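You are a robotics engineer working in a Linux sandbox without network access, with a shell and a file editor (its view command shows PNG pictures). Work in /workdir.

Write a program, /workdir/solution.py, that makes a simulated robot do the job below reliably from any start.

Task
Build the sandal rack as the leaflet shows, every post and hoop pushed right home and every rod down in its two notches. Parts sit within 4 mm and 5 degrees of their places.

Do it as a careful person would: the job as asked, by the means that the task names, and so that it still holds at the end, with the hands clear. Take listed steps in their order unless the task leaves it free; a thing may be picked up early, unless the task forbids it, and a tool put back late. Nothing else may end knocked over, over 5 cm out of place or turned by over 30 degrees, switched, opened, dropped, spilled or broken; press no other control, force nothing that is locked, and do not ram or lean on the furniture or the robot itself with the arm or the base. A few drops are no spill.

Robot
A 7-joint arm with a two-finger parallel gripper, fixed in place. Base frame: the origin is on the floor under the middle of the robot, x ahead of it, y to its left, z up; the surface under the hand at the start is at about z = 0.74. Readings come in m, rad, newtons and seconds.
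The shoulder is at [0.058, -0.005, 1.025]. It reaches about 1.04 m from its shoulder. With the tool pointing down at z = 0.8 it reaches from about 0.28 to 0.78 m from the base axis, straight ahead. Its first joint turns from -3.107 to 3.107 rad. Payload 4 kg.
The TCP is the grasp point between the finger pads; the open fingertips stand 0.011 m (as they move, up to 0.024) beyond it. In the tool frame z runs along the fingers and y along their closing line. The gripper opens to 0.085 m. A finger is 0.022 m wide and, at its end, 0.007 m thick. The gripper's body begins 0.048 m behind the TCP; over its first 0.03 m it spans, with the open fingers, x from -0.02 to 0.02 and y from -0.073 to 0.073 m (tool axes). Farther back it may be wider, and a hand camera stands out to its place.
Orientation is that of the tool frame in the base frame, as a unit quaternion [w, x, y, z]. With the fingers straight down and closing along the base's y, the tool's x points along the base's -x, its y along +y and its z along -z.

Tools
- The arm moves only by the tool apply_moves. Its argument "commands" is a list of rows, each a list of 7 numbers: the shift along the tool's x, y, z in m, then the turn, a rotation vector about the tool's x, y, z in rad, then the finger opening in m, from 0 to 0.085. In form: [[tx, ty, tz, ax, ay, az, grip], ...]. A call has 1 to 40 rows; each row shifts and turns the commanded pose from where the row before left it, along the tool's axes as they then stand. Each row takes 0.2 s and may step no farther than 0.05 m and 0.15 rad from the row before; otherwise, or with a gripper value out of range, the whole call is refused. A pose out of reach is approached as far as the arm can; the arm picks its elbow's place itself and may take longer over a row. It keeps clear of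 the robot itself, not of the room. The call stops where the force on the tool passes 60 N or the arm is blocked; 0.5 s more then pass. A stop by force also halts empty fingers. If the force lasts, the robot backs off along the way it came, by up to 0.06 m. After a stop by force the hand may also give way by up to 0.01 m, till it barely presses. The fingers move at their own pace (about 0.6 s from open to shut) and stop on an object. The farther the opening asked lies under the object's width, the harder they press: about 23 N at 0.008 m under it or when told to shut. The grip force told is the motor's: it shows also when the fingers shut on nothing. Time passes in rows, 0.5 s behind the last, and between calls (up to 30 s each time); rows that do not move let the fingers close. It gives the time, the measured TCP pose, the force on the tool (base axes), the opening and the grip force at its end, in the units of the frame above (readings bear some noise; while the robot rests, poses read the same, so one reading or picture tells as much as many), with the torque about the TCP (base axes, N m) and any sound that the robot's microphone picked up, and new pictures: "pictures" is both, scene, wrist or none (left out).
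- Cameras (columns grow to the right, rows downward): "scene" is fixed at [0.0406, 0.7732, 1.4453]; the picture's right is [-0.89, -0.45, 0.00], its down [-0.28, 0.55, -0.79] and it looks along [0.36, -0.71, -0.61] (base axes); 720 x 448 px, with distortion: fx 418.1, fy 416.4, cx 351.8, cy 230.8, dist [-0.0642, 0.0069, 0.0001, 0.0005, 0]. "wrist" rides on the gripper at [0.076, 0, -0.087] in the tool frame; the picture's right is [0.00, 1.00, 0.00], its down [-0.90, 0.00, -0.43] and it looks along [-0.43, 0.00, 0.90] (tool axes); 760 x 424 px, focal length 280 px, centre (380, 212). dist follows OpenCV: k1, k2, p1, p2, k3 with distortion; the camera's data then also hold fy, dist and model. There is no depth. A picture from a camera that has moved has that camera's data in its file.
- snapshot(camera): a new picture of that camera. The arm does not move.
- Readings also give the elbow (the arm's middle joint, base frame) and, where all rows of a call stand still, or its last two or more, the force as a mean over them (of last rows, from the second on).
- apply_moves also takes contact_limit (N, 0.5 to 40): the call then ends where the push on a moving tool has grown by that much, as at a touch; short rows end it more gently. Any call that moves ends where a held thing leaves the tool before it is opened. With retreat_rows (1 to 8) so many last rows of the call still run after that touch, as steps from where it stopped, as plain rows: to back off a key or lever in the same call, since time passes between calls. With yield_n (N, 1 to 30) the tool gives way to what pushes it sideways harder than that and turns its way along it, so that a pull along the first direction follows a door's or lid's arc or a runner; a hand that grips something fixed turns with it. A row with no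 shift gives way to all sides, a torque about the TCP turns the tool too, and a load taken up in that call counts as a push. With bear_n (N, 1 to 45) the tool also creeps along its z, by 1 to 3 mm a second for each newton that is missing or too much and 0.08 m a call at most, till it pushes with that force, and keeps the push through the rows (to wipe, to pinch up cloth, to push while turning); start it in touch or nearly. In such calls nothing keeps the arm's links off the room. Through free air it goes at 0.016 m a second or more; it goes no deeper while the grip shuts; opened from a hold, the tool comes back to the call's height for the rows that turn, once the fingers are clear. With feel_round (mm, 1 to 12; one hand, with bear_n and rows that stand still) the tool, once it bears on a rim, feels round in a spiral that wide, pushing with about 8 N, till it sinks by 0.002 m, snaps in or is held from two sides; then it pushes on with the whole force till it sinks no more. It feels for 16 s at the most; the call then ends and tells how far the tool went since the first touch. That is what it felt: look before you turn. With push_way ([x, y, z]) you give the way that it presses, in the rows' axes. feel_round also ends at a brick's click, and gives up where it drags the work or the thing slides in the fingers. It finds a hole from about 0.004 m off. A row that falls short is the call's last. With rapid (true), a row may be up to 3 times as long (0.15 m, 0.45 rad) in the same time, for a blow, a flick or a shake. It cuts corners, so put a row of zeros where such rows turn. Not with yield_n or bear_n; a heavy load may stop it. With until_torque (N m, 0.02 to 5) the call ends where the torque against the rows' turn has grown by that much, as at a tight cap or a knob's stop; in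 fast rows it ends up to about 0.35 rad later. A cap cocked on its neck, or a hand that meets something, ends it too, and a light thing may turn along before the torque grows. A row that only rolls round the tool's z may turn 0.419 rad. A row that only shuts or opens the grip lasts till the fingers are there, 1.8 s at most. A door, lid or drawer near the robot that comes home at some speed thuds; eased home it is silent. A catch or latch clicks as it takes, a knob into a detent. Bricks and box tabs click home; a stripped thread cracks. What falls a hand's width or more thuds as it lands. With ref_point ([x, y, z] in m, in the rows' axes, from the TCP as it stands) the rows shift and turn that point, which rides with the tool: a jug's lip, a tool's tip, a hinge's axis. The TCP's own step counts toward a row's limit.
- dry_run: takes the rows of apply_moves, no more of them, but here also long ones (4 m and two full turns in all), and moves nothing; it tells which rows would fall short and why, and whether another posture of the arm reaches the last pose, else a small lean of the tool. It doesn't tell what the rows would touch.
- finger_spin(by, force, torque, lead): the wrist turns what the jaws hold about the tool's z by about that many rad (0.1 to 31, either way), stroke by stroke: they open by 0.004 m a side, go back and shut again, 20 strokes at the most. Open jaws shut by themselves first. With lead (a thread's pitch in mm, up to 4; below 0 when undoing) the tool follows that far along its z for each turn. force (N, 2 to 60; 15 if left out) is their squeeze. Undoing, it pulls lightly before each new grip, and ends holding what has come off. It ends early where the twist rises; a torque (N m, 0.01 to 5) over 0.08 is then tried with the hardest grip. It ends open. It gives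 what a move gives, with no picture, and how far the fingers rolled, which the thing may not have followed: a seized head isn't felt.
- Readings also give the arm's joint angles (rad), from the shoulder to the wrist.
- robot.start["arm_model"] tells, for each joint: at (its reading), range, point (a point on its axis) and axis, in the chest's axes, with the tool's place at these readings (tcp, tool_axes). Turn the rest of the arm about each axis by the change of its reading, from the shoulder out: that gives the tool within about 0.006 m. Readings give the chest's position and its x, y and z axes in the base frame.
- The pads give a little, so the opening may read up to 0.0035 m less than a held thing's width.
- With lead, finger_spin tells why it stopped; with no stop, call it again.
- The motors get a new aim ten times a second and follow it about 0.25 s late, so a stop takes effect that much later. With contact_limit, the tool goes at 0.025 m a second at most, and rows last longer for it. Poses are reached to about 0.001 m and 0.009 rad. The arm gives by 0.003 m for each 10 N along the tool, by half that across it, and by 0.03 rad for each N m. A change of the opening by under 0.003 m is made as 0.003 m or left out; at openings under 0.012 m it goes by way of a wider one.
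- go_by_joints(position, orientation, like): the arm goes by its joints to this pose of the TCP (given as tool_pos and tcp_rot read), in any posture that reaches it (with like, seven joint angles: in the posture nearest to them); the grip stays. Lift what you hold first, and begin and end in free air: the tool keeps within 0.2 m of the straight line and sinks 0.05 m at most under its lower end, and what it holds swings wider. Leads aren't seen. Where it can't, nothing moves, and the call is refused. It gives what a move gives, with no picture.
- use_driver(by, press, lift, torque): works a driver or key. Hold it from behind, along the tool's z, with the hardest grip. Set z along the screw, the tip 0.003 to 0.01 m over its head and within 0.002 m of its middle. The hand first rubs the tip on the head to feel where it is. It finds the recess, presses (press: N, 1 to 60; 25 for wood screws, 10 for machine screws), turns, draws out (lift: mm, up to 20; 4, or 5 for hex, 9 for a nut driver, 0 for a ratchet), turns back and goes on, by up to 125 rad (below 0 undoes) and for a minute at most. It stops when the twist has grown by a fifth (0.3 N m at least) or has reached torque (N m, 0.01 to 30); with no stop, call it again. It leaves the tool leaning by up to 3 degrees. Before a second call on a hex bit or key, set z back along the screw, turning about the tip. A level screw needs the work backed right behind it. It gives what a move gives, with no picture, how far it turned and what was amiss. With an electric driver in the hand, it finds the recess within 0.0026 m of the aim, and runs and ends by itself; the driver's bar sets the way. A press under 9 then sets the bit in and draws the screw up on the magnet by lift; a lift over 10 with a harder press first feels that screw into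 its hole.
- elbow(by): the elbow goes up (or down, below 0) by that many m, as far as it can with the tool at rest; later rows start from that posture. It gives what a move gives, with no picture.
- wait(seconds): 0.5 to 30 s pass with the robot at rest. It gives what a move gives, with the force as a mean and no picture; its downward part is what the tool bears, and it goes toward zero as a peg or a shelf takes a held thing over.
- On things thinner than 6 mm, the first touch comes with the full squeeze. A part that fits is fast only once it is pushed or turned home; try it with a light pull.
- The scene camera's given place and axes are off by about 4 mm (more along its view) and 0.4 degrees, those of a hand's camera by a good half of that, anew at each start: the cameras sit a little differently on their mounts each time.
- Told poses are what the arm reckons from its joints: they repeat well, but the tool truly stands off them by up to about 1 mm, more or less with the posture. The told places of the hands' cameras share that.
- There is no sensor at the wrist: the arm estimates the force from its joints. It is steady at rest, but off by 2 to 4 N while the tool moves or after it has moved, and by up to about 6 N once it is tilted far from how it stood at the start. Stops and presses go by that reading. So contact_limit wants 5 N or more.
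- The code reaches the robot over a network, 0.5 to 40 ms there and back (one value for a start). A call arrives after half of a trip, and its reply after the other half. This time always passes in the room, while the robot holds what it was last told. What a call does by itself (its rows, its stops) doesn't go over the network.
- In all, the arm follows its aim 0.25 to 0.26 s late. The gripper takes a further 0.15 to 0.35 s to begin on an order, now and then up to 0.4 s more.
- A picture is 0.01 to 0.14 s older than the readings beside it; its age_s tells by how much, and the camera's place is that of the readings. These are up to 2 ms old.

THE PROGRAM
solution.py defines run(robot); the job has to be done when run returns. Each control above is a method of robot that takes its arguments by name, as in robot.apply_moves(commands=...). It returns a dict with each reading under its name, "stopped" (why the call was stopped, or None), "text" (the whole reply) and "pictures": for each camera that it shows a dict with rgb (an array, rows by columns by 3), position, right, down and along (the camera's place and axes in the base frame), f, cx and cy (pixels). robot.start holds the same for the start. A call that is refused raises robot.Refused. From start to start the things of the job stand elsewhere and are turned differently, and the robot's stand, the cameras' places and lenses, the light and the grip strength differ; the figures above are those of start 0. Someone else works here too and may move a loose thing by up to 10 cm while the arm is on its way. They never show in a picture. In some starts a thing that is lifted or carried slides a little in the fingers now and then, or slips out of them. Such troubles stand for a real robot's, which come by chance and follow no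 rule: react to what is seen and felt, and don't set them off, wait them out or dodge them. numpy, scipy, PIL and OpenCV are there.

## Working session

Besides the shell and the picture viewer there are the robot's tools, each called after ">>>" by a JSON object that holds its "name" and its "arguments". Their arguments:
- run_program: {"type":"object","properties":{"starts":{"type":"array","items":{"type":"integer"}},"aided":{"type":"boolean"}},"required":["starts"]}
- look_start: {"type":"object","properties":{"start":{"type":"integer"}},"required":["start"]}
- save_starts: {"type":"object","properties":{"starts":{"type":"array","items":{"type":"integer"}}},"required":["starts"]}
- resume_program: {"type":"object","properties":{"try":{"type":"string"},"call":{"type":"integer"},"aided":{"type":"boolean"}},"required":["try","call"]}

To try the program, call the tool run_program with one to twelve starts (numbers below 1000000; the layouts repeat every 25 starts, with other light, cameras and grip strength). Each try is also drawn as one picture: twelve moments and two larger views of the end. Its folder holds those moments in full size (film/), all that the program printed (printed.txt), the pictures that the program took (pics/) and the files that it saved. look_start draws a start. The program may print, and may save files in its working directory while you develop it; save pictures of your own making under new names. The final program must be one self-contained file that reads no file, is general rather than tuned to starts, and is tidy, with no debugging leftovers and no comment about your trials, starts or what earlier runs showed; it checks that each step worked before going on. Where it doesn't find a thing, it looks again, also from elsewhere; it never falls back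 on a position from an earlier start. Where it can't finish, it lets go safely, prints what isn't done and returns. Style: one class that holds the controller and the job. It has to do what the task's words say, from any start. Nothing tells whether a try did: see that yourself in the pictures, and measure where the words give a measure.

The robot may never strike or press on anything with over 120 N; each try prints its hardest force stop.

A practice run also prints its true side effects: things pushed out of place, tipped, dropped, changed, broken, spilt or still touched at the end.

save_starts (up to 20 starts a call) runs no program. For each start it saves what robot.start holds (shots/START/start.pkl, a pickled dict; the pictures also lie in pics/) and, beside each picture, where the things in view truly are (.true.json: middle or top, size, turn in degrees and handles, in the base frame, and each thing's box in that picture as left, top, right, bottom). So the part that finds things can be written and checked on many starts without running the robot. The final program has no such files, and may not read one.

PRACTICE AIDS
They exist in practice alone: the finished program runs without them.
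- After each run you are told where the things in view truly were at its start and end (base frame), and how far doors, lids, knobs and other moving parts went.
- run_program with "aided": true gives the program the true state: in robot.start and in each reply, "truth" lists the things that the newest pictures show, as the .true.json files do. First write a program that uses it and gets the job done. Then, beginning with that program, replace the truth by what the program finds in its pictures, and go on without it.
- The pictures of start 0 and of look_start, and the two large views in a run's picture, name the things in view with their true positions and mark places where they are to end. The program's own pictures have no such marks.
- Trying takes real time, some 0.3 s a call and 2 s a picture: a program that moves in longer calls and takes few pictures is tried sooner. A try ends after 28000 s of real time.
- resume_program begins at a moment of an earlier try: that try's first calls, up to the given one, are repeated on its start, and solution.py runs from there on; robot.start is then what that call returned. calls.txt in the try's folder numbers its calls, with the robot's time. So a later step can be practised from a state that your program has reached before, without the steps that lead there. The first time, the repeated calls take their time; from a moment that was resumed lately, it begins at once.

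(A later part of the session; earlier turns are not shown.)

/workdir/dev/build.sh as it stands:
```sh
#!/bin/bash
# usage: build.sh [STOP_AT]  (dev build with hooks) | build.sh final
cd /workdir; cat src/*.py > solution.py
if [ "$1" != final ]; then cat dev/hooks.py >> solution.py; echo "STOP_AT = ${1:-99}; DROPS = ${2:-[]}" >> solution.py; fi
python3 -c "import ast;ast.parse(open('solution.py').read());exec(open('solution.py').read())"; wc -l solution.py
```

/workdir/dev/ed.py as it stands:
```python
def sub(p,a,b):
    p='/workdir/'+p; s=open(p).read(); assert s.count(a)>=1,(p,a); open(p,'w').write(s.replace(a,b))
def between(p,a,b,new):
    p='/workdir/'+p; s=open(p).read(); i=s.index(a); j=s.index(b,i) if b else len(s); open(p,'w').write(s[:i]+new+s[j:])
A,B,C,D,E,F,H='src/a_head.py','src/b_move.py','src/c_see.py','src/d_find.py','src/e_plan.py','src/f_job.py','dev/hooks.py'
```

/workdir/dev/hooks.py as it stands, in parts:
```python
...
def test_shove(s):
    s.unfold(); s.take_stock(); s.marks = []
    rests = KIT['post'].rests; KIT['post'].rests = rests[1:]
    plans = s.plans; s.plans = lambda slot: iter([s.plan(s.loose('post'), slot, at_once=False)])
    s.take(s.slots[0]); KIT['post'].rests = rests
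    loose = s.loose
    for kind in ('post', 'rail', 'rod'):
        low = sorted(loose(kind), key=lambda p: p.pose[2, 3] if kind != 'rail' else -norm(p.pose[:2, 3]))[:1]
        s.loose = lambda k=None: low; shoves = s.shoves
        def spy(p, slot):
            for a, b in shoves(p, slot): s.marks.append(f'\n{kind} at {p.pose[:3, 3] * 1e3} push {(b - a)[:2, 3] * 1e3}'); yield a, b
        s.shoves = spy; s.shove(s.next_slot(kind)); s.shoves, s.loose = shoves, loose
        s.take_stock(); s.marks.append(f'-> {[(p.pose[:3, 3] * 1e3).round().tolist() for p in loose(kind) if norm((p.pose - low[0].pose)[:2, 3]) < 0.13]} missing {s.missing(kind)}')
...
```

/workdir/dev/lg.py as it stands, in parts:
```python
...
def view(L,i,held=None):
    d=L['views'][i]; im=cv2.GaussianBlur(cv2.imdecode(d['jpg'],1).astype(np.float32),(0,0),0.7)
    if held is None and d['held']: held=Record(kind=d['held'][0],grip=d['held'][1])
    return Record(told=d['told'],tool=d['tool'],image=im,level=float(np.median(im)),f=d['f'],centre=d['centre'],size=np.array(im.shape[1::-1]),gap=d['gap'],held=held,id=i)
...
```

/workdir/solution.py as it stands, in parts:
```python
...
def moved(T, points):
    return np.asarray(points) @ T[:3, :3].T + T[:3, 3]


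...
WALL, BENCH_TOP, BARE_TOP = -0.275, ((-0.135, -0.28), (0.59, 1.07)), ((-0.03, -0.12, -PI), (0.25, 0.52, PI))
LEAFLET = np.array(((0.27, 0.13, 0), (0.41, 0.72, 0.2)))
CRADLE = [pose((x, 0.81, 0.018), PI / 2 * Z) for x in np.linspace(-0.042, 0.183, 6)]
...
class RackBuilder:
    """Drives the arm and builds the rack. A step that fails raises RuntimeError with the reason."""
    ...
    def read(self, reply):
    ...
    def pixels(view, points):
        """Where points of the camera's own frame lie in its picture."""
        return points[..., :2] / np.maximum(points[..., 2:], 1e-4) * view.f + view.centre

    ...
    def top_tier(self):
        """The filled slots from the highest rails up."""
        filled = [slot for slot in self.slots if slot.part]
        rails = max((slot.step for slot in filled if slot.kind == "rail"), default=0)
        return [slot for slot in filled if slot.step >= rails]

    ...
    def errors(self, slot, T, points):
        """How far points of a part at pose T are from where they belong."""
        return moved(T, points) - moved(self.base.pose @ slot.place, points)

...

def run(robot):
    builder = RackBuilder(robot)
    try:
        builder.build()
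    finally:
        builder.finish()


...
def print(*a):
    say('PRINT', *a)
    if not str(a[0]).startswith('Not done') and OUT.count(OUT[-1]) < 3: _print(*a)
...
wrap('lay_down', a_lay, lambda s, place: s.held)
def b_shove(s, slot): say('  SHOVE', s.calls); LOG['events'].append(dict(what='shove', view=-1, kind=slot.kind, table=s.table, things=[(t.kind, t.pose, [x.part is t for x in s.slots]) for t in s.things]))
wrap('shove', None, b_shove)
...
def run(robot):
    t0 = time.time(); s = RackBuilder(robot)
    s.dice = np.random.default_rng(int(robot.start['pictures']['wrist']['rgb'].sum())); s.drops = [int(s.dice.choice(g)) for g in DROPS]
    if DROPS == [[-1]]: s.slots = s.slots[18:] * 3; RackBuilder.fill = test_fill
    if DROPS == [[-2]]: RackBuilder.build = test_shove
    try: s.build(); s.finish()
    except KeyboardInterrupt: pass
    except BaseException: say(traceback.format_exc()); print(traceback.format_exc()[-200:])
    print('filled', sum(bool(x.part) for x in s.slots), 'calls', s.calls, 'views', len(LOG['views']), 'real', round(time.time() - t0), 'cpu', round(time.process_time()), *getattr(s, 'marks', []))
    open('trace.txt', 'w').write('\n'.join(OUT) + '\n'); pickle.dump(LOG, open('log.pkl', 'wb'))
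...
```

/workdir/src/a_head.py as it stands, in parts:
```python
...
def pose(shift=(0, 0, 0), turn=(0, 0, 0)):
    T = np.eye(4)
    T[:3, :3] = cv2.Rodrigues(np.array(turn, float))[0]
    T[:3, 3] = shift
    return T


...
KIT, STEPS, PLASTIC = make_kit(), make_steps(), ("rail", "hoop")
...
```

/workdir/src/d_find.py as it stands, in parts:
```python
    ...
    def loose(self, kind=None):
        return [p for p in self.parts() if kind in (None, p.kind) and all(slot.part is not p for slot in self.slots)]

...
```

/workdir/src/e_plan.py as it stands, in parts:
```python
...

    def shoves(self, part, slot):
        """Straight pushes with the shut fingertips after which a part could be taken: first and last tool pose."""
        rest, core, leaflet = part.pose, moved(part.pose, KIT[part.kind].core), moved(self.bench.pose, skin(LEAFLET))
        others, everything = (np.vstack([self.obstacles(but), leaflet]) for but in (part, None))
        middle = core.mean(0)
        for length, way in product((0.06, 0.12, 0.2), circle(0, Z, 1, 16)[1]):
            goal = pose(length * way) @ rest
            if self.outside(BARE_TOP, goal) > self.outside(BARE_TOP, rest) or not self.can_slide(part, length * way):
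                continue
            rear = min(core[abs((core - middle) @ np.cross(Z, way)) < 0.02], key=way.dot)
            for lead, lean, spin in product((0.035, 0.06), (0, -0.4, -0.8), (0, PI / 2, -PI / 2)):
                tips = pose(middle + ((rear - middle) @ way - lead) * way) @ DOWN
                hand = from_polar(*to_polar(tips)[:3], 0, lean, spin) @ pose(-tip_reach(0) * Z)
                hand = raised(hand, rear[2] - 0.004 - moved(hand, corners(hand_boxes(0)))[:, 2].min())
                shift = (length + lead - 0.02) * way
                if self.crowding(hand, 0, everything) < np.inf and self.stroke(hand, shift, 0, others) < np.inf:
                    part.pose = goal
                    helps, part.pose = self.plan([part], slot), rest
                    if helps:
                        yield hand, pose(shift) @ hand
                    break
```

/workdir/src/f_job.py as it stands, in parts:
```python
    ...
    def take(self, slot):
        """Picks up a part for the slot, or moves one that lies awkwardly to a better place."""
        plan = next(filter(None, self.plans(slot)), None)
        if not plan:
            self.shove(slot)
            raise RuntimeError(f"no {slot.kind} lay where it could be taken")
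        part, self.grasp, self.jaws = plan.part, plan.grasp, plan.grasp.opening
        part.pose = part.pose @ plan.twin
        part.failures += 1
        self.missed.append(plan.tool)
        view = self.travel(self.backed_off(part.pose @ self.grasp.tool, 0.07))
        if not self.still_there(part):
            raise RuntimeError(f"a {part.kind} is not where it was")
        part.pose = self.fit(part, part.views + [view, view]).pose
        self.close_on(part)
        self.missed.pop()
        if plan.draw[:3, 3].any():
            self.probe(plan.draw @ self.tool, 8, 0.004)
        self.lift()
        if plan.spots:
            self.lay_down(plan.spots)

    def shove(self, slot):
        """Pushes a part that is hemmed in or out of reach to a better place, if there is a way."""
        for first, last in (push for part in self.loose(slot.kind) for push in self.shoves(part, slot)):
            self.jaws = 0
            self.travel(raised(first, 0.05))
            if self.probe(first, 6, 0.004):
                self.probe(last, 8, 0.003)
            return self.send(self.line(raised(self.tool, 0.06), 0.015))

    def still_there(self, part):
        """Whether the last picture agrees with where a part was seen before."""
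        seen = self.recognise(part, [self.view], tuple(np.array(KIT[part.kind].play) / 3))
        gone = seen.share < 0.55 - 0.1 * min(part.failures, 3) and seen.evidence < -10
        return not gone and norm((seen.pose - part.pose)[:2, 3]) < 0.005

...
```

>>> {"name": "run_program", "arguments": {"starts": [106,113,101], "aided": true}}

```text
start 106: the program ran to its end; ended at 96 s after 18 calls; force stops 0; side effects: none; picture: runs/026_start106/film.png
truly, at the start (base frame, m): rack base middle [0.505, -0.081, 0.755], turned -101.0 degrees; short post middle [0.333, -0.395, 0.806], turned -90.0 degrees; short post middle [0.333, -0.445, 0.806], turned -90.0 degrees; short post middle [0.333, -0.495, 0.806], turned -90.0 degrees; short post middle [0.333, -0.545, 0.806], turned -90.0 degrees; side rail middle [0.755, -0.566, 0.762], turned -114.0 degrees; side rail middle [0.558, -0.427, 0.762], turned 84.0 degrees; shelf rod middle [0.268, 0.261, 0.749], turned -89.0 degrees; shelf rod middle [0.363, 0.34, 0.758], turned -90.0 degrees; shelf rod middle [0.408, 0.34, 0.758], turned -90.0 degrees; short post middle [0.387, -0.395, 0.806], turned -90.0 degrees; short post middle [0.387, -0.445, 0.806], turned -90.0 degrees; short post middle [0.387, -0.495, 0.806], turned -90.0 degrees; short post middle [0.387, -0.545, 0.806], turned -90.0 degrees; side rail middle [0.537, -0.507, 0.762], turned -84.0 degrees; side rail middle [0.399, -0.615, 0.762], turned 78.0 degrees
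truly, at the end (base frame, m): rack base middle [0.505, -0.081, 0.755], turned -101.0 degrees; short post middle [0.333, -0.395, 0.806], turned -90.0 degrees; short post middle [0.333, -0.445, 0.806], turned -90.0 degrees; short post middle [0.333, -0.495, 0.806], turned -90.0 degrees; short post middle [0.333, -0.545, 0.806], turned -90.0 degrees; side rail middle [0.755, -0.566, 0.762], turned -114.0 degrees; side rail middle [0.558, -0.427, 0.762], turned 84.0 degrees; shelf rod middle [0.268, 0.261, 0.749], turned -89.0 degrees; shelf rod middle [0.363, 0.34, 0.758], turned -90.0 degrees; shelf rod middle [0.408, 0.34, 0.758], turned -90.0 degrees; short post middle [0.391, -0.392, 0.806], turned -89.0 degrees; short post middle [0.387, -0.445, 0.806], turned -90.0 degrees; short post middle [0.387, -0.495, 0.806], turned -90.0 degrees; short post middle [0.387, -0.545, 0.806], turned -90.0 degrees; side rail middle [0.537, -0.507, 0.762], turned -84.0 degrees; side rail middle [0.399, -0.615, 0.762], turned 78.0 degrees
 line 1459, in g
    r = f(s, *a, **k)
  File "solution.py", line 1135, in take
    raise RuntimeError(f"no {slot.kind} lay where it could be taken")
RuntimeError: no post lay where it could be taken

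filled 0 calls 18 views 14 real 134 cpu 62

start 113: the program ran to its end; ended at 95 s after 20 calls; force stops 0; side effects: none; picture: runs/026_start113/film.png
truly, at the start (base frame, m): rack base middle [0.502, -0.068, 0.755], turned -87.0 degrees; short post middle [0.333, -0.395, 0.806], turned -90.0 degrees; short post middle [0.333, -0.445, 0.806], turned -90.0 degrees; short post middle [0.333, -0.495, 0.806], turned -90.0 degrees; short post middle [0.333, -0.545, 0.806], turned -90.0 degrees; side rail middle [0.62, -0.322, 0.762], turned -87.0 degrees; side rail middle [0.643, -0.422, 0.762], turned -103.0 degrees; shelf rod middle [0.278, 0.319, 0.749], turned -86.0 degrees; shelf rod middle [0.364, 0.34, 0.758], turned -90.0 degrees; shelf rod middle [0.409, 0.34, 0.758], turned -90.0 degrees; short post middle [0.387, -0.395, 0.806], turned -90.0 degrees; short post middle [0.387, -0.445, 0.806], turned -90.0 degrees; short post middle [0.387, -0.495, 0.806], turned -90.0 degrees; short post middle [0.387, -0.545, 0.806], turned -90.0 degrees; side rail middle [0.722, -0.616, 0.762], turned 108.0 degrees; side rail middle [0.53, -0.513, 0.762], turned -76.0 degrees
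truly, at the end (base frame, m): rack base middle [0.502, -0.068, 0.755], turned -87.0 degrees; short post middle [0.337, -0.393, 0.806], turned -90.0 degrees; short post middle [0.333, -0.445, 0.806], turned -90.0 degrees; short post middle [0.333, -0.495, 0.806], turned -90.0 degrees; short post middle [0.333, -0.545, 0.806], turned -90.0 degrees; side rail middle [0.62, -0.322, 0.762], turned -87.0 degrees; side rail middle [0.643, -0.422, 0.762], turned -103.0 degrees; shelf rod middle [0.278, 0.319, 0.749], turned -86.0 degrees; shelf rod middle [0.364, 0.34, 0.758], turned -90.0 degrees; shelf rod middle [0.409, 0.34, 0.758], turned -90.0 degrees; short post middle [0.387, -0.395, 0.806], turned -90.0 degrees; short post middle [0.387, -0.445, 0.806], turned -90.0 degrees; short post middle [0.387, -0.495, 0.806], turned -90.0 degrees; short post middle [0.387, -0.545, 0.806], turned -90.0 degrees; side rail middle [0.722, -0.616, 0.762], turned 108.0 degrees; side rail middle [0.53, -0.513, 0.762], turned -76.0 degrees
 line 1459, in g
    r = f(s, *a, **k)
  File "solution.py", line 1135, in take
    raise RuntimeError(f"no {slot.kind} lay where it could be taken")
RuntimeError: no post lay where it could be taken

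filled 0 calls 20 views 15 real 138 cpu 65

start 101: the program ran to its end; ended at 97 s after 20 calls; force stops 0; side effects: none; picture: runs/026_start101/film.png
truly, at the start (base frame, m): rack base middle [0.483, -0.064, 0.755], turned -97.0 degrees; short post middle [0.283, -0.395, 0.806], turned -90.0 degrees; short post middle [0.283, -0.445, 0.806], turned -90.0 degrees; short post middle [0.283, -0.495, 0.806], turned -90.0 degrees; short post middle [0.283, -0.545, 0.806], turned -90.0 degrees; side rail middle [0.671, -0.318, 0.762], turned 96.0 degrees; side rail middle [0.486, -0.433, 0.762], turned -127.0 degrees; shelf rod middle [0.217, 0.368, 0.749], turned -89.0 degrees; shelf rod middle [0.314, 0.34, 0.758], turned -90.0 degrees; shelf rod middle [0.359, 0.34, 0.758], turned -90.0 degrees; short post middle [0.337, -0.395, 0.806], turned -90.0 degrees; short post middle [0.337, -0.445, 0.806], turned -90.0 degrees; short post middle [0.337, -0.495, 0.806], turned -90.0 degrees; short post middle [0.337, -0.545, 0.806], turned -90.0 degrees; side rail middle [0.385, -0.316, 0.762], turned -86.0 degrees; side rail middle [0.696, -0.495, 0.762], turned -51.0 degrees
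truly, at the end (base frame, m): rack base middle [0.483, -0.064, 0.755], turned -97.0 degrees; short post middle [0.287, -0.393, 0.806], turned -91.0 degrees; short post middle [0.283, -0.445, 0.806], turned -90.0 degrees; short post middle [0.283, -0.495, 0.806], turned -90.0 degrees; short post middle [0.283, -0.545, 0.806], turned -90.0 degrees; side rail middle [0.671, -0.318, 0.762], turned 96.0 degrees; side rail middle [0.486, -0.433, 0.762], turned -127.0 degrees; shelf rod middle [0.217, 0.368, 0.749], turned -89.0 degrees; shelf rod middle [0.314, 0.34, 0.758], turned -90.0 degrees; short post middle [0.337, -0.395, 0.806], turned -90.0 degrees; short post middle [0.337, -0.445, 0.806], turned -90.0 degrees; short post middle [0.337, -0.495, 0.806], turned -90.0 degrees; short post middle [0.337, -0.545, 0.806], turned -90.0 degrees; side rail middle [0.385, -0.316, 0.762], turned -86.0 degrees; side rail middle [0.696, -0.495, 0.762], turned -51.0 degrees; shelf rod middle [0.446, 0.34, 0.758], turned -90.0 degrees
 line 1459, in g
    r = f(s, *a, **k)
  File "solution.py", line 1135, in take
    raise RuntimeError(f"no {slot.kind} lay where it could be taken")
RuntimeError: no post lay where it could be taken

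filled 0 calls 20 views 15 real 141 cpu 65
```

```bash
cd /workdir/dev; cat > tt.py <<'E'
from ed import *
sub(F,'''        """Pushes a part that is hemmed in or out of reach to a better place, if there is a way."""
        for first, last in (push for part in self.loose(slot.kind) for push in self.shoves(part, slot)):
''','''        """Pushes a part that lies hemmed in or out of reach to a better place, if there is a way."""
        low = [part for part in self.loose(slot.kind) if part.pose[2, 3] < self.table + 0.03]
        for first, last in (push for part in low for push in self.shoves(part, slot)):
''')
between(H,"    rests = KIT['post'].rests; KIT","    loose = s.loose\n","")
sub(H,"for kind in ('post', 'rail', 'rod'):","for kind in ('rail', 'rod', 'rail'):")
E
python3 tt.py; ./build.sh 99 '[[-2]]'
```

```text
1573 solution.py
```

>>> {"name": "run_program", "arguments": {"starts": [106,113], "aided": true}}

```text
start 106: the program ran to its end; ended at 416 s after 77 calls; force stops 0; side effects: none; picture: runs/027_start106/film.png
truly, at the start (base frame, m): rack base middle [0.505, -0.081, 0.755], turned -101.0 degrees; short post middle [0.333, -0.395, 0.806], turned -90.0 degrees; short post middle [0.333, -0.445, 0.806], turned -90.0 degrees; short post middle [0.333, -0.495, 0.806], turned -90.0 degrees; short post middle [0.333, -0.545, 0.806], turned -90.0 degrees; side rail middle [0.755, -0.566, 0.762], turned -114.0 degrees; side rail middle [0.558, -0.427, 0.762], turned 84.0 degrees; shelf rod middle [0.268, 0.261, 0.749], turned -89.0 degrees; shelf rod middle [0.363, 0.34, 0.758], turned -90.0 degrees; shelf rod middle [0.408, 0.34, 0.758], turned -90.0 degrees; short post middle [0.387, -0.395, 0.806], turned -90.0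 degrees; short post middle [0.387, -0.445, 0.806], turned -90.0 degrees; short post middle [0.387, -0.495, 0.806], turned -90.0 degrees; short post middle [0.387, -0.545, 0.806], turned -90.0 degrees; side rail middle [0.537, -0.507, 0.762], turned -84.0 degrees; side rail middle [0.399, -0.615, 0.762], turned 78.0 degrees
truly, at the end (base frame, m): rack base middle [0.505, -0.081, 0.755], turned -101.0 degrees; short post middle [0.333, -0.395, 0.806], turned -90.0 degrees; short post middle [0.333, -0.445, 0.806], turned -90.0 degrees; short post middle [0.333, -0.495, 0.806], turned -90.0 degrees; short post middle [0.333, -0.545, 0.806], turned -90.0 degrees; side rail middle [0.703, -0.629, 0.762], turned -111.0 degrees; side rail middle [0.558, -0.427, 0.762], turned 84.0 degrees; shelf rod middle [0.154, 0.178, 0.052], turned -74.0 degrees; shelf rod middle [0.363, 0.34, 0.758], turned -90.0 degrees; shelf rod middle [0.408, 0.34, 0.758], turned -90.0 degrees; side rail middle [0.537, -0.507, 0.762], turned -84.0 degrees; side rail middle [0.399, -0.615, 0.762], turned 78.0 degrees; shelf rod middle [0.453, 0.34, 0.758], turned -90.0 degrees; shelf rod middle [0.496, 0.34, 0.758], turned -90.0 degrees; shelf rod middle [0.543, 0.34, 0.758], turned -90.0 degrees; end hoop middle [0.635, 0.35, 0.786], turned 0.0 degrees
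filled 0 calls 77 views 61 real 415 cpu 192 
rail at [ 756.6 -565.5  763. ] push [-75.   0.] -> [[740.0, -581.0, 763.0]] missing 0 
rod at [268.4 262.1 750. ] push [-53. -53.] -> [[364.0, 341.0, 757.0]] missing 1 
rail at [ 740.  -581.6  763.1] push [-70.7 -70.7] -> [[704.0, -628.0, 763.0]] missing 0

start 113: the program ran to its end; ended at 476 s after 95 calls; force stops 0; side effects: sr rod0 on the floor; picture: runs/027_start113/film.png
truly, at the start (base frame, m): rack base middle [0.502, -0.068, 0.755], turned -87.0 degrees; short post middle [0.333, -0.395, 0.806], turned -90.0 degrees; short post middle [0.333, -0.445, 0.806], turned -90.0 degrees; short post middle [0.333, -0.495, 0.806], turned -90.0 degrees; short post middle [0.333, -0.545, 0.806], turned -90.0 degrees; side rail middle [0.62, -0.322, 0.762], turned -87.0 degrees; side rail middle [0.643, -0.422, 0.762], turned -103.0 degrees; shelf rod middle [0.278, 0.319, 0.749], turned -86.0 degrees; shelf rod middle [0.364, 0.34, 0.758], turned -90.0 degrees; shelf rod middle [0.409, 0.34, 0.758], turned -90.0 degrees; short post middle [0.387, -0.395, 0.806], turned -90.0 degrees; short post middle [0.387, -0.445, 0.806], turned -90.0 degrees; short post middle [0.387, -0.495, 0.806], turned -90.0 degrees; short post middle [0.387, -0.545, 0.806], turned -90.0 degrees; side rail middle [0.722, -0.616, 0.762], turned 108.0 degrees; side rail middle [0.53, -0.513, 0.762], turned -76.0 degrees
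truly, at the end (base frame, m): rack base middle [0.502, -0.068, 0.755], turned -87.0 degrees; short post middle [0.333, -0.395, 0.806], turned -90.0 degrees; short post middle [0.333, -0.445, 0.806], turned -90.0 degrees; side rail middle [0.62, -0.322, 0.762], turned -87.0 degrees; side rail middle [0.643, -0.422, 0.762], turned -103.0 degrees; shelf rod middle [-0.047, 0.379, 0.009], turned 164.0 degrees; shelf rod middle [0.364, 0.34, 0.758], turned -90.0 degrees; shelf rod middle [0.409, 0.34, 0.758], turned -90.0 degrees; short post middle [0.387, -0.395, 0.806], turned -90.0 degrees; short post middle [0.387, -0.445, 0.806], turned -90.0 degrees; short post middle [0.387, -0.495, 0.806], turned -90.0 degrees; short post middle [0.387, -0.545, 0.806], turned -90.0 degrees; side rail middle [0.715, -0.671, 0.762], turned 99.0 degrees; side rail middle [0.53, -0.513, 0.762], turned -76.0 degrees; shelf rod middle [0.454, 0.34, 0.758], turned -90.0 degrees; shelf rod middle [0.496, 0.34, 0.758], turned -90.0 degrees
filled 0 calls 95 views 71 real 441 cpu 228 
rail at [ 721.  -617.1  762. ] push [-53. -53.] -> [[719.0, -644.0, 762.0]] missing 0 
rod at [277.  319.8 748.8] push [-69.3 -28.7] -> [[363.0, 340.0, 756.0]] missing 1 
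rail at [ 718.1 -643.9  762.3] push [-53. -53.] -> [[715.0, -672.0, 762.0]] missing 0
```

```bash
cd /workdir/dev; cp -r ../src /tmp/src_v7_shove; cat > tt.py <<'E'
from ed import *
between(E,"\n    def shoves(self, part, slot):",None,"")
between(F,"    def shove(self, slot):","    def still_there","")
sub(F,"            self.shove(slot)\n","")
between(H,"def b_shove(s, slot)","def run(robot):","")
sub(H,"    if DROPS == [[-2]]: RackBuilder.build = test_shove\n","")
sub(A,"(0.41, 0.72, 0.2)))","(0.41, 0.72, 0.03)))")
E
python3 tt.py; ./build.sh final; cd ..; awk 'length>120{print FILENAME": "FNR": "$0}' src/*.py; tail -5 src/e_plan.py; head -4 src/f_job.py; python3 -m pyflakes solution.py 2>&1 | head; python3 - <<'E'
import re,ast
s=open('/workdir/solution.py').read()
for n in ast.walk(ast.parse(s)):
    if isinstance(n,ast.FunctionDef) and len(re.findall(r'\b'+n.name+r'\b',s))<2: print('unused',n.name)
for n in set(re.findall(r'\b[A-Z_]{3,}\b',s)):
    if len(re.findall(r'\b'+n+r'\b',s))<2: print('unused',n)
E
```

```text
1409 solution.py
src/c_see.py: 204:                     errors.append(((self.pixels(view, moved(inv(view.told @ mount) @ where, place)) - spots) * way).sum(1))
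src/e_plan.py: 140:         layers = ([other for other in self.top_tier() if other.kind == kind] for kind in ("hoop", "rod", "post", "rail"))
                yield self.plan([part], own, at_once=own is slot)
                yield from self.plans_to_free(part, own)
        parts = self.loose(slot.kind)
        yield self.plan([part for part in parts if within(0.07, part) and part.failures < 2], slot)
        yield self.plan(parts, slot)

    # ---------------------------------------------------------------- taking a part

    @staticmethod
python3.13: No module named pyflakes
unused __init__
unused WARP_INVERSE_MAP
unused BORDER_REPLICATE
unused MORPH_TOPHAT
unused INTER_CUBIC
unused INTER_LINEAR
```

```bash
cd /workdir/dev; cat > tt.py <<'E'
from ed import *
sub(C,"""                    errors.append(((self.pixels(view, moved(inv(view.told @ mount) @ where, place)) - spots) * way).sum(1))
""","""                    expected = self.pixels(view, moved(inv(view.told @ mount) @ where, place))
                    errors.append(((expected - spots) * way).sum(1))
""")
sub(E,"""        layers = ([other for other in self.top_tier() if other.kind == kind] for kind in ("hoop", "rod", "post", "rail"))
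""","""        layers = ([top for top in self.top_tier() if top.kind == kind] for kind in ("hoop", "rod", "post", "rail"))
""")
E
python3 tt.py; ./build.sh final; cp -r ../src /tmp/src_v7; awk 'length>120' ../solution.py
```

```text
1410 solution.py
```

>>> {"name": "run_program", "arguments": {"starts": [5015,5016,5017,5018,5019,5020,5021,5022,5023,5024,5025,5026]}}

```text
start 5015: the program ran to its end; ended at 1533 s after 448 calls; force stops 0; side effects: none; picture: runs/028_start5015/film.png
truly, at the start (base frame, m): rack base middle [0.488, -0.065, 0.755], turned -97.0 degrees; short post middle [0.333, -0.395, 0.806], turned -90.0 degrees; short post middle [0.333, -0.445, 0.806], turned -90.0 degrees; short post middle [0.333, -0.495, 0.806], turned -90.0 degrees; side rail middle [0.563, -0.541, 0.762], turned 85.0 degrees; side rail middle [0.583, -0.373, 0.762], turned -129.0 degrees; shelf rod middle [0.296, 0.248, 0.758], turned -85.0 degrees; shelf rod middle [0.363, 0.34, 0.758], turned -90.0 degrees; shelf rod middle [0.408, 0.34, 0.758], turned -90.0 degrees; short post middle [0.387, -0.395, 0.806], turned -90.0 degrees; short post middle [0.387, -0.445, 0.806], turned -90.0 degrees; short post middle [0.387, -0.495, 0.806], turned -90.0 degrees; short post middle [0.387, -0.545, 0.806], turned -90.0 degrees; side rail middle [0.548, -0.479, 0.762], turned -89.0 degrees; side rail middle [0.518, -0.634, 0.762], turned -69.0 degrees; shelf rod middle [0.453, 0.34, 0.758], turned -90.0 degrees
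truly, at the end (base frame, m): rack base middle [0.487, -0.066, 0.755], turned -97.0 degrees; short post middle [0.423, 0.104, 0.805], turned -8.0 degrees; short post middle [0.552, -0.235, 0.929], turned -74.0 degrees; short post middle [0.423, 0.103, 0.929], turned -7.0 degrees; short post middle [0.551, -0.235, 0.805], turned -74.0 degrees; side rail middle [0.468, -0.225, 0.991], turned 83.0 degrees; side rail middle [0.467, -0.225, 0.867], turned -97.0 degrees; shelf rod middle [0.437, -0.06, 1.008], turned 83.0 degrees; shelf rod middle [0.487, -0.067, 0.884], turned 83.0 degrees; shelf rod middle [0.437, -0.061, 0.884], turned 83.0 degrees; short post middle [0.591, 0.082, 0.805], turned -30.0 degrees; short post middle [0.383, -0.214, 0.929], turned -30.0 degrees; short post middle [0.591, 0.082, 0.929], turned -52.0 degrees; short post middle [0.383, -0.214, 0.805], turned -14.0 degrees; side rail middle [0.507, 0.093, 0.867], turned -97.0 degrees; side rail middle [0.507, 0.092, 0.991], turned -97.0 degrees
Setback: a post slipped out of the fingers.
Setback: a rod slipped out of the fingers.
The rack is built.

start 5016: the program ran to its end; ended at 1569 s after 461 calls; force stops 0; side effects: none; picture: runs/028_start5016/film.png
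truly, at the start (base frame, m): rack base middle [0.459, -0.028, 0.755], turned 7.0 degrees; short post middle [0.333, -0.345, 0.806], turned -90.0 degrees; short post middle [0.333, -0.395, 0.806], turned -90.0 degrees; short post middle [0.333, -0.445, 0.806], turned -90.0 degrees; short post middle [0.333, -0.495, 0.806], turned -90.0 degrees; side rail middle [0.481, -0.278, 0.762], turned 93.0 degrees; side rail middle [0.617, -0.368, 0.762], turned -103.0 degrees; shelf rod middle [0.292, 0.423, 0.754], turned -87.0 degrees; shelf rod middle [0.363, 0.39, 0.758], turned -90.0 degrees; shelf rod middle [0.408, 0.39, 0.758], turned -90.0 degrees; short post middle [0.387, -0.345, 0.806], turned -90.0 degrees; short post middle [0.387, -0.395, 0.806], turned -90.0 degrees; short post middle [0.387, -0.445, 0.806], turned -90.0 degrees; short post middle [0.387, -0.495, 0.806], turned -90.0 degrees; side rail middle [0.63, -0.597, 0.762], turned 84.0 degrees; side rail middle [0.528, -0.495, 0.762], turned -72.0 degrees
truly, at the end (base frame, m): rack base middle [0.458, -0.028, 0.755], turned 7.0 degrees; short post middle [0.607, 0.075, 0.805], turned -26.0 degrees; short post middle [0.628, -0.094, 0.929], turned -38.0 degrees; side rail middle [0.3, -0.047, 0.867], turned 7.0 degrees; side rail middle [0.617, -0.009, 0.867], turned -173.0 degrees; shelf rod middle [0.465, -0.078, 0.884], turned -173.0 degrees; shelf rod middle [0.453, 0.022, 0.884], turned -173.0 degrees; shelf rod middle [0.465, -0.079, 1.008], turned -173.0 degrees; short post middle [0.289, 0.037, 0.805], turned 7.0 degrees; short post middle [0.627, -0.093, 0.805], turned -60.0 degrees; short post middle [0.29, 0.037, 0.929], turned 18.0 degrees; short post middle [0.607, 0.075, 0.929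], turned -119.0 degrees; side rail middle [0.617, -0.009, 0.991], turned -173.0 degrees; shelf rod middle [0.453, 0.022, 1.008], turned -173.0 degrees; shelf rod middle [0.459, -0.029, 1.008], turned -173.0 degrees; shelf rod middle [0.459, -0.028, 0.884], turned -173.0 degrees
Setback: a post slipped out of the fingers.
Setback: a rail sat askew in the fingers.
Setback: a rod slipped out of the fingers.
The rack is built.

start 5017: the program ran to its end; ended at 1269 s after 391 calls; force stops 0; side effects: none; picture: runs/028_start5017/film.png
truly, at the start (base frame, m): rack base middle [0.465, -0.138, 0.755], turned -86.0 degrees; short post middle [0.283, -0.445, 0.806], turned -90.0 degrees; short post middle [0.283, -0.495, 0.806], turned -90.0 degrees; short post middle [0.283, -0.545, 0.806], turned -90.0 degrees; short post middle [0.283, -0.595, 0.806], turned -90.0 degrees; side rail middle [0.264, -0.294, 0.762], turned 1.0 degrees; side rail middle [0.638, -0.543, 0.762], turned -95.0 degrees; shelf rod middle [0.224, 0.251, 0.749], turned -92.0 degrees; shelf rod middle [0.313, 0.29, 0.758], turned -90.0 degrees; shelf rod middle [0.358, 0.29, 0.758], turned -90.0 degrees; short post middle [0.337, -0.445, 0.806], turned -90.0 degrees; short post middle [0.337, -0.495, 0.806], turned -90.0 degrees; short post middle [0.337, -0.545, 0.806], turned -90.0 degrees; short post middle [0.337, -0.595, 0.806], turned -90.0 degrees; side rail middle [0.426, -0.482, 0.762], turned -171.0 degrees; side rail middle [0.592, -0.409, 0.762], turned 102.0 degrees
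truly, at the end (base frame, m): rack base middle [0.464, -0.137, 0.755], turned -86.0 degrees; short post middle [0.369, 0.017, 0.805], turned -19.0 degrees; short post middle [0.56, -0.291, 0.929], turned -86.0 degrees; short post middle [0.369, 0.017, 0.929], turned -18.0 degrees; short post middle [0.559, -0.291, 0.805], turned -86.0 degrees; side rail middle [0.475, -0.296, 0.867], turned 94.0 degrees; side rail middle [0.454, 0.023, 0.991], turned -86.0 degrees; shelf rod middle [0.465, -0.138, 1.008], turned 94.0 degrees; shelf rod middle [0.514, -0.133, 0.884], turned 94.0 degrees; shelf rod middle [0.464, -0.137, 0.884], turned 94.0 degrees; short post middle [0.539, 0.029, 0.805], turned -41.0 degrees; short post middle [0.39, -0.302, 0.929], turned -41.0 degrees; short post middle [0.539, 0.028, 0.929], turned -64.0 degrees; short post middle [0.39, -0.302, 0.805], turned -63.0 degrees; side rail middle [0.454, 0.023, 0.867], turned -86.0 degrees; side rail middle [0.475, -0.296, 0.991], turned 94.0 degrees
The rack is built.

start 5018: the program ran to its end; ended at 1289 s after 402 calls; force stops 0; side effects: none; picture: runs/028_start5018/film.png
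truly, at the start (base frame, m): rack base middle [0.471, 0.026, 0.755], turned -79.0 degrees; short post middle [0.333, -0.295, 0.806], turned -90.0 degrees; short post middle [0.333, -0.345, 0.806], turned -90.0 degrees; short post middle [0.333, -0.395, 0.806], turned -90.0 degrees; short post middle [0.333, -0.445, 0.806], turned -90.0 degrees; side rail middle [0.507, -0.221, 0.762], turned -96.0 degrees; side rail middle [0.72, -0.284, 0.762], turned 89.0 degrees; shelf rod middle [0.272, 0.406, 0.749], turned -95.0 degrees; shelf rod middle [0.363, 0.44, 0.758], turned -90.0 degrees; shelf rod middle [0.408, 0.44, 0.758], turned -90.0 degrees; short post middle [0.387, -0.295, 0.806], turned -90.0 degrees; short post middle [0.387, -0.345, 0.806], turned -90.0 degrees; short post middle [0.387, -0.395, 0.806], turned -90.0 degrees; short post middle [0.387, -0.445, 0.806], turned -90.0 degrees; side rail middle [0.607, -0.433, 0.762], turned -30.0 degrees; side rail middle [0.399, -0.521, 0.762], turned -75.0 degrees
truly, at the end (base frame, m): rack base middle [0.471, 0.026, 0.755], turned -79.0 degrees; short post middle [0.417, -0.147, 0.805], turned -79.0 degrees; short post middle [0.584, -0.115, 0.805], turned -57.0 degrees; short post middle [0.584, -0.116, 0.929], turned -57.0 degrees; short post middle [0.358, 0.167, 0.929], turned 11.0 degrees; side rail middle [0.501, -0.131, 0.867], turned -79.0 degrees; side rail middle [0.441, 0.183, 0.867], turned 101.0 degrees; shelf rod middle [0.471, 0.027, 0.884], turned 101.0 degrees; shelf rod middle [0.519, 0.035, 0.884], turned 101.0 degrees; shelf rod middle [0.422, 0.017, 0.884], turned 101.0 degrees; short post middle [0.524, 0.199, 0.805], turned 11.0 degrees; short post middle [0.357, 0.167,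 0.805], turned 33.0 degrees; short post middle [0.417, -0.147, 0.929], turned -13.0 degrees; short post middle [0.525, 0.199, 0.929], turned -34.0 degrees; side rail middle [0.441, 0.183, 0.991], turned -79.0 degrees; side rail middle [0.501, -0.131, 0.991], turned -79.0 degrees
The rack is built.

start 5019: the program ran to its end; ended at 1177 s after 378 calls; force stops 0; side effects: none; picture: runs/028_start5019/film.png
truly, at the start (base frame, m): rack base middle [0.49, -0.123, 0.755], turned -96.0 degrees; short post middle [0.283, -0.445, 0.806], turned -90.0 degrees; short post middle [0.283, -0.495, 0.806], turned -90.0 degrees; short post middle [0.283, -0.545, 0.806], turned -90.0 degrees; short post middle [0.283, -0.595, 0.806], turned -90.0 degrees; side rail middle [0.493, -0.383, 0.762], turned -80.0 degrees; side rail middle [0.549, -0.483, 0.762], turned -103.0 degrees; shelf rod middle [0.233, 0.257, 0.749], turned -91.0 degrees; shelf rod middle [0.313, 0.29, 0.758], turned -90.0 degrees; shelf rod middle [0.358, 0.29, 0.758], turned -90.0 degrees; short post middle [0.337, -0.445, 0.806], turned -90.0 degrees; short post middle [0.337, -0.495, 0.806], turned -90.0 degrees; short post middle [0.337, -0.545, 0.806], turned -90.0 degrees; short post middle [0.337, -0.595, 0.806], turned -90.0 degrees; side rail middle [0.358, -0.689, 0.762], turned 88.0 degrees; shelf rod middle [0.403, 0.29, 0.758], turned -90.0 degrees
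truly, at the end (base frame, m): rack base middle [0.49, -0.123, 0.755], turned -96.0 degrees; short post middle [0.423, 0.046, 0.929], turned -6.0 degrees; short post middle [0.388, -0.273, 0.929], turned -29.0 degrees; short post middle [0.557, -0.291, 0.805], turned -74.0 degrees; short post middle [0.592, 0.027, 0.805], turned -74.0 degrees; side rail middle [0.472, -0.282, 0.867], turned -96.0 degrees; side rail middle [0.507, 0.037, 0.867], turned -96.0 degrees; shelf rod middle [0.44, -0.117, 1.008], turned 83.0 degrees; shelf rod middle [0.49, -0.122, 1.008], turned 84.0 degrees; shelf rod middle [0.54, -0.128, 1.008], turned 84.0 degrees; short post middle [0.592, 0.027, 0.929], turned -74.0 degrees; short post middle [0.557, -0.291, 0.929], turned -74.0 degrees; short post middle [0.388, -0.272, 0.805], turned -74.0 degrees; short post middle [0.423, 0.046, 0.805], turned -6.0 degrees; side rail middle [0.507, 0.036, 0.991], turned -96.0 degrees; side rail middle [0.472, -0.282, 0.991], turned 84.0 degrees
The rack is built.

start 5020: the program ran to its end; ended at 1361 s after 433 calls; force stops 0; side effects: none; picture: runs/028_start5020/film.png
truly, at the start (base frame, m): rack base middle [0.457, -0.009, 0.755], turned -90.0 degrees; short post middle [0.333, -0.345, 0.806], turned -90.0 degrees; short post middle [0.333, -0.395, 0.806], turned -90.0 degrees; short post middle [0.333, -0.445, 0.806], turned -90.0 degrees; short post middle [0.333, -0.495, 0.806], turned -90.0 degrees; side rail middle [0.622, -0.269, 0.762], turned 111.0 degrees; side rail middle [0.436, -0.345, 0.762], turned -180.0 degrees; shelf rod middle [0.288, 0.336, 0.749], turned -90.0 degrees; shelf rod middle [0.363, 0.39, 0.758], turned -90.0 degrees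; shelf rod middle [0.408, 0.39, 0.758], turned -90.0 degrees; short post middle [0.387, -0.345, 0.806], turned -90.0 degrees; short post middle [0.387, -0.395, 0.806], turned -90.0 degrees; short post middle [0.387, -0.445, 0.806], turned -90.0 degrees; short post middle [0.387, -0.495, 0.806], turned -90.0 degrees; side rail middle [0.701, -0.416, 0.762], turned 120.0 degrees; side rail middle [0.63, -0.573, 0.762], turned -97.0 degrees
truly, at the end (base frame, m): rack base middle [0.456, -0.01, 0.755], turned -90.0 degrees; short post middle [0.371, -0.17, 0.805], turned -45.0 degrees; short post middle [0.371, 0.15, 0.805], turned -1.0 degrees; short post middle [0.541, -0.17, 0.929], turned -67.0 degrees; short post middle [0.372, 0.15, 0.929], turned 0.0 degrees; side rail middle [0.456, -0.17, 0.867], turned 90.0 degrees; side rail middle [0.457, 0.151, 0.991], turned 90.0 degrees; shelf rod middle [0.457, -0.009, 0.884], turned -90.0 degrees; shelf rod middle [0.407, -0.011, 0.884], turned 90.0 degrees; shelf rod middle [0.506, -0.011, 1.008], turned 90.0 degrees; short post middle [0.541, -0.169, 0.805], turned -68.0 degrees; short post middle [0.541, 0.151, 0.805], turned -22.0 degrees; short post middle [0.371, -0.17, 0.929], turned -23.0 degrees; short post middle [0.542, 0.151, 0.929], turned -45.0 degrees; side rail middle [0.456, -0.17, 0.991], turned 90.0 degrees; side rail middle [0.456, 0.15, 0.867], turned 90.0 degrees
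Setback: the fingers did not get round a rail.
The rack is built.

start 5021: the program ran to its end; ended at 1266 s after 394 calls; force stops 0; side effects: none; picture: runs/028_start5021/film.png
truly, at the start (base frame, m): rack base middle [0.414, -0.12, 0.755], turned -97.0 degrees; short post middle [0.283, -0.445, 0.806], turned -90.0 degrees; short post middle [0.283, -0.495, 0.806], turned -90.0 degrees; short post middle [0.283, -0.545, 0.806], turned -90.0 degrees; short post middle [0.283, -0.595, 0.806], turned -90.0 degrees; side rail middle [0.522, -0.356, 0.762], turned -87.0 degrees; side rail middle [0.514, -0.523, 0.762], turned 95.0 degrees; shelf rod middle [0.221, 0.215, 0.749], turned -90.0 degrees; shelf rod middle [0.29, 0.291, 0.758], turned -88.0 degrees; shelf rod middle [0.358, 0.29, 0.758], turned -90.0 degrees; short post middle [0.337, -0.445, 0.806], turned -90.0 degrees; short post middle [0.337, -0.495, 0.806], turned -90.0 degrees; short post middle [0.337, -0.545, 0.806], turned -90.0 degrees; short post middle [0.337, -0.595, 0.806], turned -90.0 degrees; side rail middle [0.378, -0.439, 0.762], turned 3.0 degrees; side rail middle [0.504, -0.667, 0.762], turned 77.0 degrees
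truly, at the end (base frame, m): rack base middle [0.414, -0.119, 0.755], turned -98.0 degrees; short post middle [0.309, -0.266, 0.805], turned -75.0 degrees; short post middle [0.52, 0.029, 0.805], turned -52.0 degrees; short post middle [0.478, -0.288, 0.929], turned -75.0 degrees; short post middle [0.52, 0.029, 0.929], turned -52.0 degrees; side rail middle [0.394, -0.278, 0.867], turned -97.0 degrees; side rail middle [0.436, 0.04, 0.867], turned 83.0 degrees; shelf rod middle [0.415, -0.119, 1.008], turned 82.0 degrees; shelf rod middle [0.465, -0.125, 0.884], turned 82.0 degrees; shelf rod middle [0.465, -0.125, 1.008], turned 83.0 degrees; short post middle [0.478, -0.289, 0.805], turned -75.0 degrees; short post middle [0.351, 0.051, 0.805], turned 15.0 degrees; short post middle [0.309, -0.267, 0.929], turned -53.0 degrees; short post middle [0.351, 0.051, 0.929], turned -7.0 degrees; side rail middle [0.436, 0.04, 0.991], turned 83.0 degrees; side rail middle [0.394, -0.278, 0.991], turned 83.0 degrees
The rack is built.

start 5022: the program ran to its end; ended at 1393 s after 421 calls; force stops 0; side effects: none; picture: runs/028_start5022/film.png
truly, at the start (base frame, m): rack base middle [0.489, -0.086, 0.755], turned -84.0 degrees; short post middle [0.283, -0.395, 0.806], turned -90.0 degrees; short post middle [0.283, -0.445, 0.806], turned -90.0 degrees; short post middle [0.283, -0.495, 0.806], turned -90.0 degrees; short post middle [0.283, -0.545, 0.806], turned -90.0 degrees; side rail middle [0.483, -0.345, 0.762], turned -76.0 degrees; side rail middle [0.636, -0.413, 0.762], turned -90.0 degrees; shelf rod middle [0.233, 0.302, 0.749], turned -92.0 degrees; shelf rod middle [0.313, 0.34, 0.758], turned -90.0 degrees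; shelf rod middle [0.358, 0.34, 0.758], turned -90.0 degrees; short post middle [0.337, -0.395, 0.806], turned -90.0 degrees; short post middle [0.337, -0.445, 0.806], turned -90.0 degrees; short post middle [0.337, -0.495, 0.806], turned -90.0 degrees; short post middle [0.337, -0.545, 0.806], turned -90.0 degrees; side rail middle [0.499, -0.477, 0.762], turned -85.0 degrees; shelf rod middle [0.403, 0.34, 0.758], turned -90.0 degrees
truly, at the end (base frame, m): rack base middle [0.489, -0.085, 0.755], turned -84.0 degrees; short post middle [0.388, 0.065, 0.805], turned -17.0 degrees; short post middle [0.421, -0.253, 0.805], turned -39.0 degrees; short post middle [0.59, -0.236, 0.929], turned -62.0 degrees; short post middle [0.389, 0.065, 0.929], turned -16.0 degrees; side rail middle [0.505, -0.245, 0.867], turned -84.0 degrees; side rail middle [0.505, -0.245, 0.991], turned -84.0 degrees; shelf rod middle [0.44, -0.09, 1.008], turned 96.0 degrees; shelf rod middle [0.49, -0.084, 1.008], turned 96.0 degrees; shelf rod middle [0.54, -0.08, 1.008], turned 96.0 degrees; short post middle [0.557, 0.082, 0.805], turned -61.0 degrees; short post middle [0.59, -0.236, 0.805], turned -62.0 degrees; short post middle [0.421, -0.253, 0.929], turned -45.0 degrees; short post middle [0.558, 0.082, 0.929], turned -61.0 degrees; side rail middle [0.473, 0.074, 0.867], turned -84.0 degrees; side rail middle [0.473, 0.073, 0.991], turned 96.0 degrees
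Setback: the fingers did not get round a rail.
Setback: a rod slipped out of the fingers.
The rack is built.

start 5023: the program ran to its end; ended at 1204 s after 372 calls; force stops 0; side effects: none; picture: runs/028_start5023/film.png
truly, at the start (base frame, m): rack base middle [0.447, -0.04, 0.755], turned -177.0 degrees; short post middle [0.333, -0.445, 0.806], turned -90.0 degrees; short post middle [0.333, -0.495, 0.806], turned -90.0 degrees; short post middle [0.333, -0.545, 0.806], turned -90.0 degrees; short post middle [0.333, -0.595, 0.806], turned -90.0 degrees; side rail middle [0.546, -0.379, 0.762], turned 88.0 degrees; side rail middle [0.551, -0.585, 0.762], turned 74.0 degrees; shelf rod middle [0.318, 0.29, 0.758], turned -90.0 degrees; shelf rod middle [0.363, 0.29, 0.758], turned -90.0 degrees; shelf rod middle [0.408, 0.29, 0.758], turned -90.0 degrees; short post middle [0.387, -0.445, 0.806], turned -90.0 degrees; short post middle [0.387, -0.495, 0.806], turned -90.0 degrees; short post middle [0.387, -0.545, 0.806], turned -90.0 degrees; short post middle [0.387, -0.595, 0.806], turned -90.0 degrees; side rail middle [0.295, -0.626, 0.762], turned -179.0 degrees; side rail middle [0.664, -0.714, 0.762], turned -117.0 degrees
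truly, at the end (base frame, m): rack base middle [0.447, -0.04, 0.755], turned -177.0 degrees; short post middle [0.282, 0.035, 0.805], turned -19.0 degrees; short post middle [0.612, -0.115, 0.805], turned -64.0 degrees; short post middle [0.612, -0.115, 0.929], turned -87.0 degrees; side rail middle [0.288, -0.049, 0.867], turned 3.0 degrees; side rail middle [0.607, -0.03, 0.867], turned 3.0 degrees; shelf rod middle [0.449, -0.09, 1.008], turned -176.0 degrees; shelf rod middle [0.443, 0.01, 0.884], turned -176.0 degrees; shelf rod middle [0.447, -0.04, 0.884], turned -177.0 degrees; short post middle [0.293, -0.134, 0.805], turned -64.0 degrees; short post middle [0.602, 0.055, 0.805], turned 4.0 degrees; short post middle [0.602, 0.055, 0.929], turned -19.0 degrees; side rail middle [0.288, -0.049, 0.991], turned -177.0 degrees; side rail middle [0.607, -0.03, 0.991], turned 3.0 degrees; shelf rod middle [0.444, 0.011, 1.008], turned -177.0 degrees; shelf rod middle [0.446, -0.04, 1.008], turned -177.0 degrees
The rack is built.

start 5024: the program ran to its end; ended at 1705 s after 475 calls; force stops 0; side effects: none; picture: runs/028_start5024/film.png
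truly, at the start (base frame, m): rack base middle [0.498, -0.016, 0.755], turned 91.0 degrees; short post middle [0.333, -0.345, 0.806], turned -90.0 degrees; short post middle [0.333, -0.395, 0.806], turned -90.0 degrees; short post middle [0.333, -0.445, 0.806], turned -90.0 degrees; short post middle [0.333, -0.495, 0.806], turned -90.0 degrees; side rail middle [0.464, -0.279, 0.762], turned 99.0 degrees; side rail middle [0.656, -0.389, 0.762], turned 104.0 degrees; shelf rod middle [0.283, 0.426, 0.749], turned -93.0 degrees; shelf rod middle [0.363, 0.39, 0.758], turned -90.0 degrees; shelf rod middle [0.408, 0.39, 0.758], turned -90.0 degrees; short post middle [0.387, -0.345, 0.806], turned -90.0 degrees; short post middle [0.387, -0.395, 0.806], turned -90.0 degrees; short post middle [0.387, -0.445, 0.806], turned -90.0 degrees; short post middle [0.387, -0.495, 0.806], turned -90.0 degrees; side rail middle [0.661, -0.198, 0.762], turned -171.0 degrees; side rail middle [0.507, -0.528, 0.762], turned 37.0 degrees
truly, at the end (base frame, m): rack base middle [0.498, -0.017, 0.755], turned 91.0 degrees; short post middle [0.586, -0.175, 0.929], turned -66.0 degrees; short post middle [0.586, -0.175, 0.805], turned -67.0 degrees; side rail middle [0.495, 0.143, 0.867], turned 91.0 degrees; side rail middle [0.496, 0.143, 0.991], turned 91.0 degrees; shelf rod middle [0.549, -0.016, 0.884], turned 91.0 degrees; shelf rod middle [0.499, -0.018, 0.884], turned 91.0 degrees; shelf rod middle [0.449, -0.018, 0.884], turned 91.0 degrees; short post middle [0.41, 0.142, 0.805], turned 31.0 degrees; short post middle [0.416, -0.179, 0.929], turned -22.0 degrees; short post middle [0.581, 0.145, 0.929], turned -44.0 degrees; short post middle [0.416, -0.178, 0.805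], turned -51.0 degrees; side rail middle [0.501, -0.177, 0.867], turned -89.0 degrees; side rail middle [0.501, -0.177, 0.991], turned 91.0 degrees; shelf rod middle [0.548, -0.016, 1.008], turned 91.0 degrees; shelf rod middle [0.498, -0.016, 1.008], turned 91.0 degrees
Setback: a rod slipped out of the fingers.
Setback: a rail slipped out of the fingers.
Setback: a rail slipped out of the fingers.
The rack is built.

start 5025: the program ran to its end; ended at 1672 s after 455 calls; force stops 0; side effects: none; picture: runs/028_start5025/film.png
truly, at the start (base frame, m): rack base middle [0.52, -0.15, 0.755], turned -83.0 degrees; short post middle [0.333, -0.445, 0.806], turned -90.0 degrees; short post middle [0.333, -0.495, 0.806], turned -90.0 degrees; short post middle [0.333, -0.545, 0.806], turned -90.0 degrees; short post middle [0.333, -0.595, 0.806], turned -90.0 degrees; side rail middle [0.33, -0.255, 0.762], turned 4.0 degrees; side rail middle [0.647, -0.448, 0.762], turned 104.0 degrees; shelf rod middle [0.318, 0.29, 0.758], turned -90.0 degrees; shelf rod middle [0.363, 0.29, 0.758], turned -90.0 degrees; shelf rod middle [0.408, 0.29, 0.758], turned -90.0 degrees; short post middle [0.387, -0.445, 0.806], turned -90.0 degrees; short post middle [0.387, -0.495, 0.806], turned -90.0 degrees; short post middle [0.387, -0.545, 0.806], turned -90.0 degrees; short post middle [0.387, -0.595, 0.806], turned -90.0 degrees; side rail middle [0.542, -0.538, 0.762], turned -101.0 degrees; side rail middle [0.553, -0.669, 0.762], turned 127.0 degrees
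truly, at the end (base frame, m): 
Setback: a rail slipped out of the fingers.
Setback: the base is not where it was.
Setback: the base is not where it was.
Setback: the base is not where it was.
Setback: the base is not where it was.
Setback: a rail slipped out of the fingers.
Setback: no rail lay where it could be taken.
Setback: no rail lay where it could be taken.
Not done: a rail of step 6.
Not done: a rod of step 7.
Not done: a rod of step 7.
Not done: a rod of step 7.
Not done: a hoop of step 8.
Not done: a hoop of step 8.

start 5026: the program ran to its end; ended at 1395 s after 433 calls; force stops 0; side effects: none; picture: runs/028_start5026/film.png
truly, at the start (base frame, m): rack base middle [0.483, -0.064, 0.755], turned -97.0 degrees; short post middle [0.283, -0.395, 0.806], turned -90.0 degrees; short post middle [0.283, -0.445, 0.806], turned -90.0 degrees; short post middle [0.283, -0.495, 0.806], turned -90.0 degrees; short post middle [0.283, -0.545, 0.806], turned -90.0 degrees; side rail middle [0.671, -0.318, 0.762], turned 96.0 degrees; side rail middle [0.486, -0.433, 0.762], turned -127.0 degrees; shelf rod middle [0.217, 0.368, 0.749], turned -89.0 degrees; shelf rod middle [0.314, 0.34, 0.758], turned -90.0 degrees; shelf rod middle [0.359, 0.34, 0.758], turned -90.0 degrees; short post middle [0.337, -0.395, 0.806], turned -90.0 degrees; short post middle [0.337, -0.445, 0.806], turned -90.0 degrees; short post middle [0.337, -0.495, 0.806], turned -90.0 degrees; short post middle [0.337, -0.545, 0.806], turned -90.0 degrees; side rail middle [0.385, -0.316, 0.762], turned -86.0 degrees; side rail middle [0.696, -0.495, 0.762], turned -51.0 degrees
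truly, at the end (base frame, m): rack base middle [0.481, -0.064, 0.755], turned -97.0 degrees; short post middle [0.416, 0.106, 0.929], turned -13.0 degrees; short post middle [0.377, -0.212, 0.929], turned -29.0 degrees; short post middle [0.416, 0.106, 0.805], turned 15.0 degrees; short post middle [0.377, -0.212, 0.805], turned -29.0 degrees; side rail middle [0.461, -0.223, 0.991], turned 83.0 degrees; side rail middle [0.461, -0.223, 0.867], turned -97.0 degrees; shelf rod middle [0.531, -0.07, 0.884], turned 83.0 degrees; shelf rod middle [0.431, -0.058, 0.884], turned 83.0 degrees; shelf rod middle [0.48, -0.065, 0.884], turned 83.0 degrees; short post middle [0.585, 0.084, 0.929], turned -52.0 degrees; short post middle [0.545, -0.233, 0.929], turned -75.0 degrees; short post middle [0.585, 0.085, 0.805], turned -30.0 degrees; short post middle [0.545, -0.233, 0.805], turned -74.0 degrees; side rail middle [0.501, 0.095, 0.867], turned -97.0 degrees; side rail middle [0.501, 0.095, 0.991], turned -97.0 degrees
The rack is built.
```

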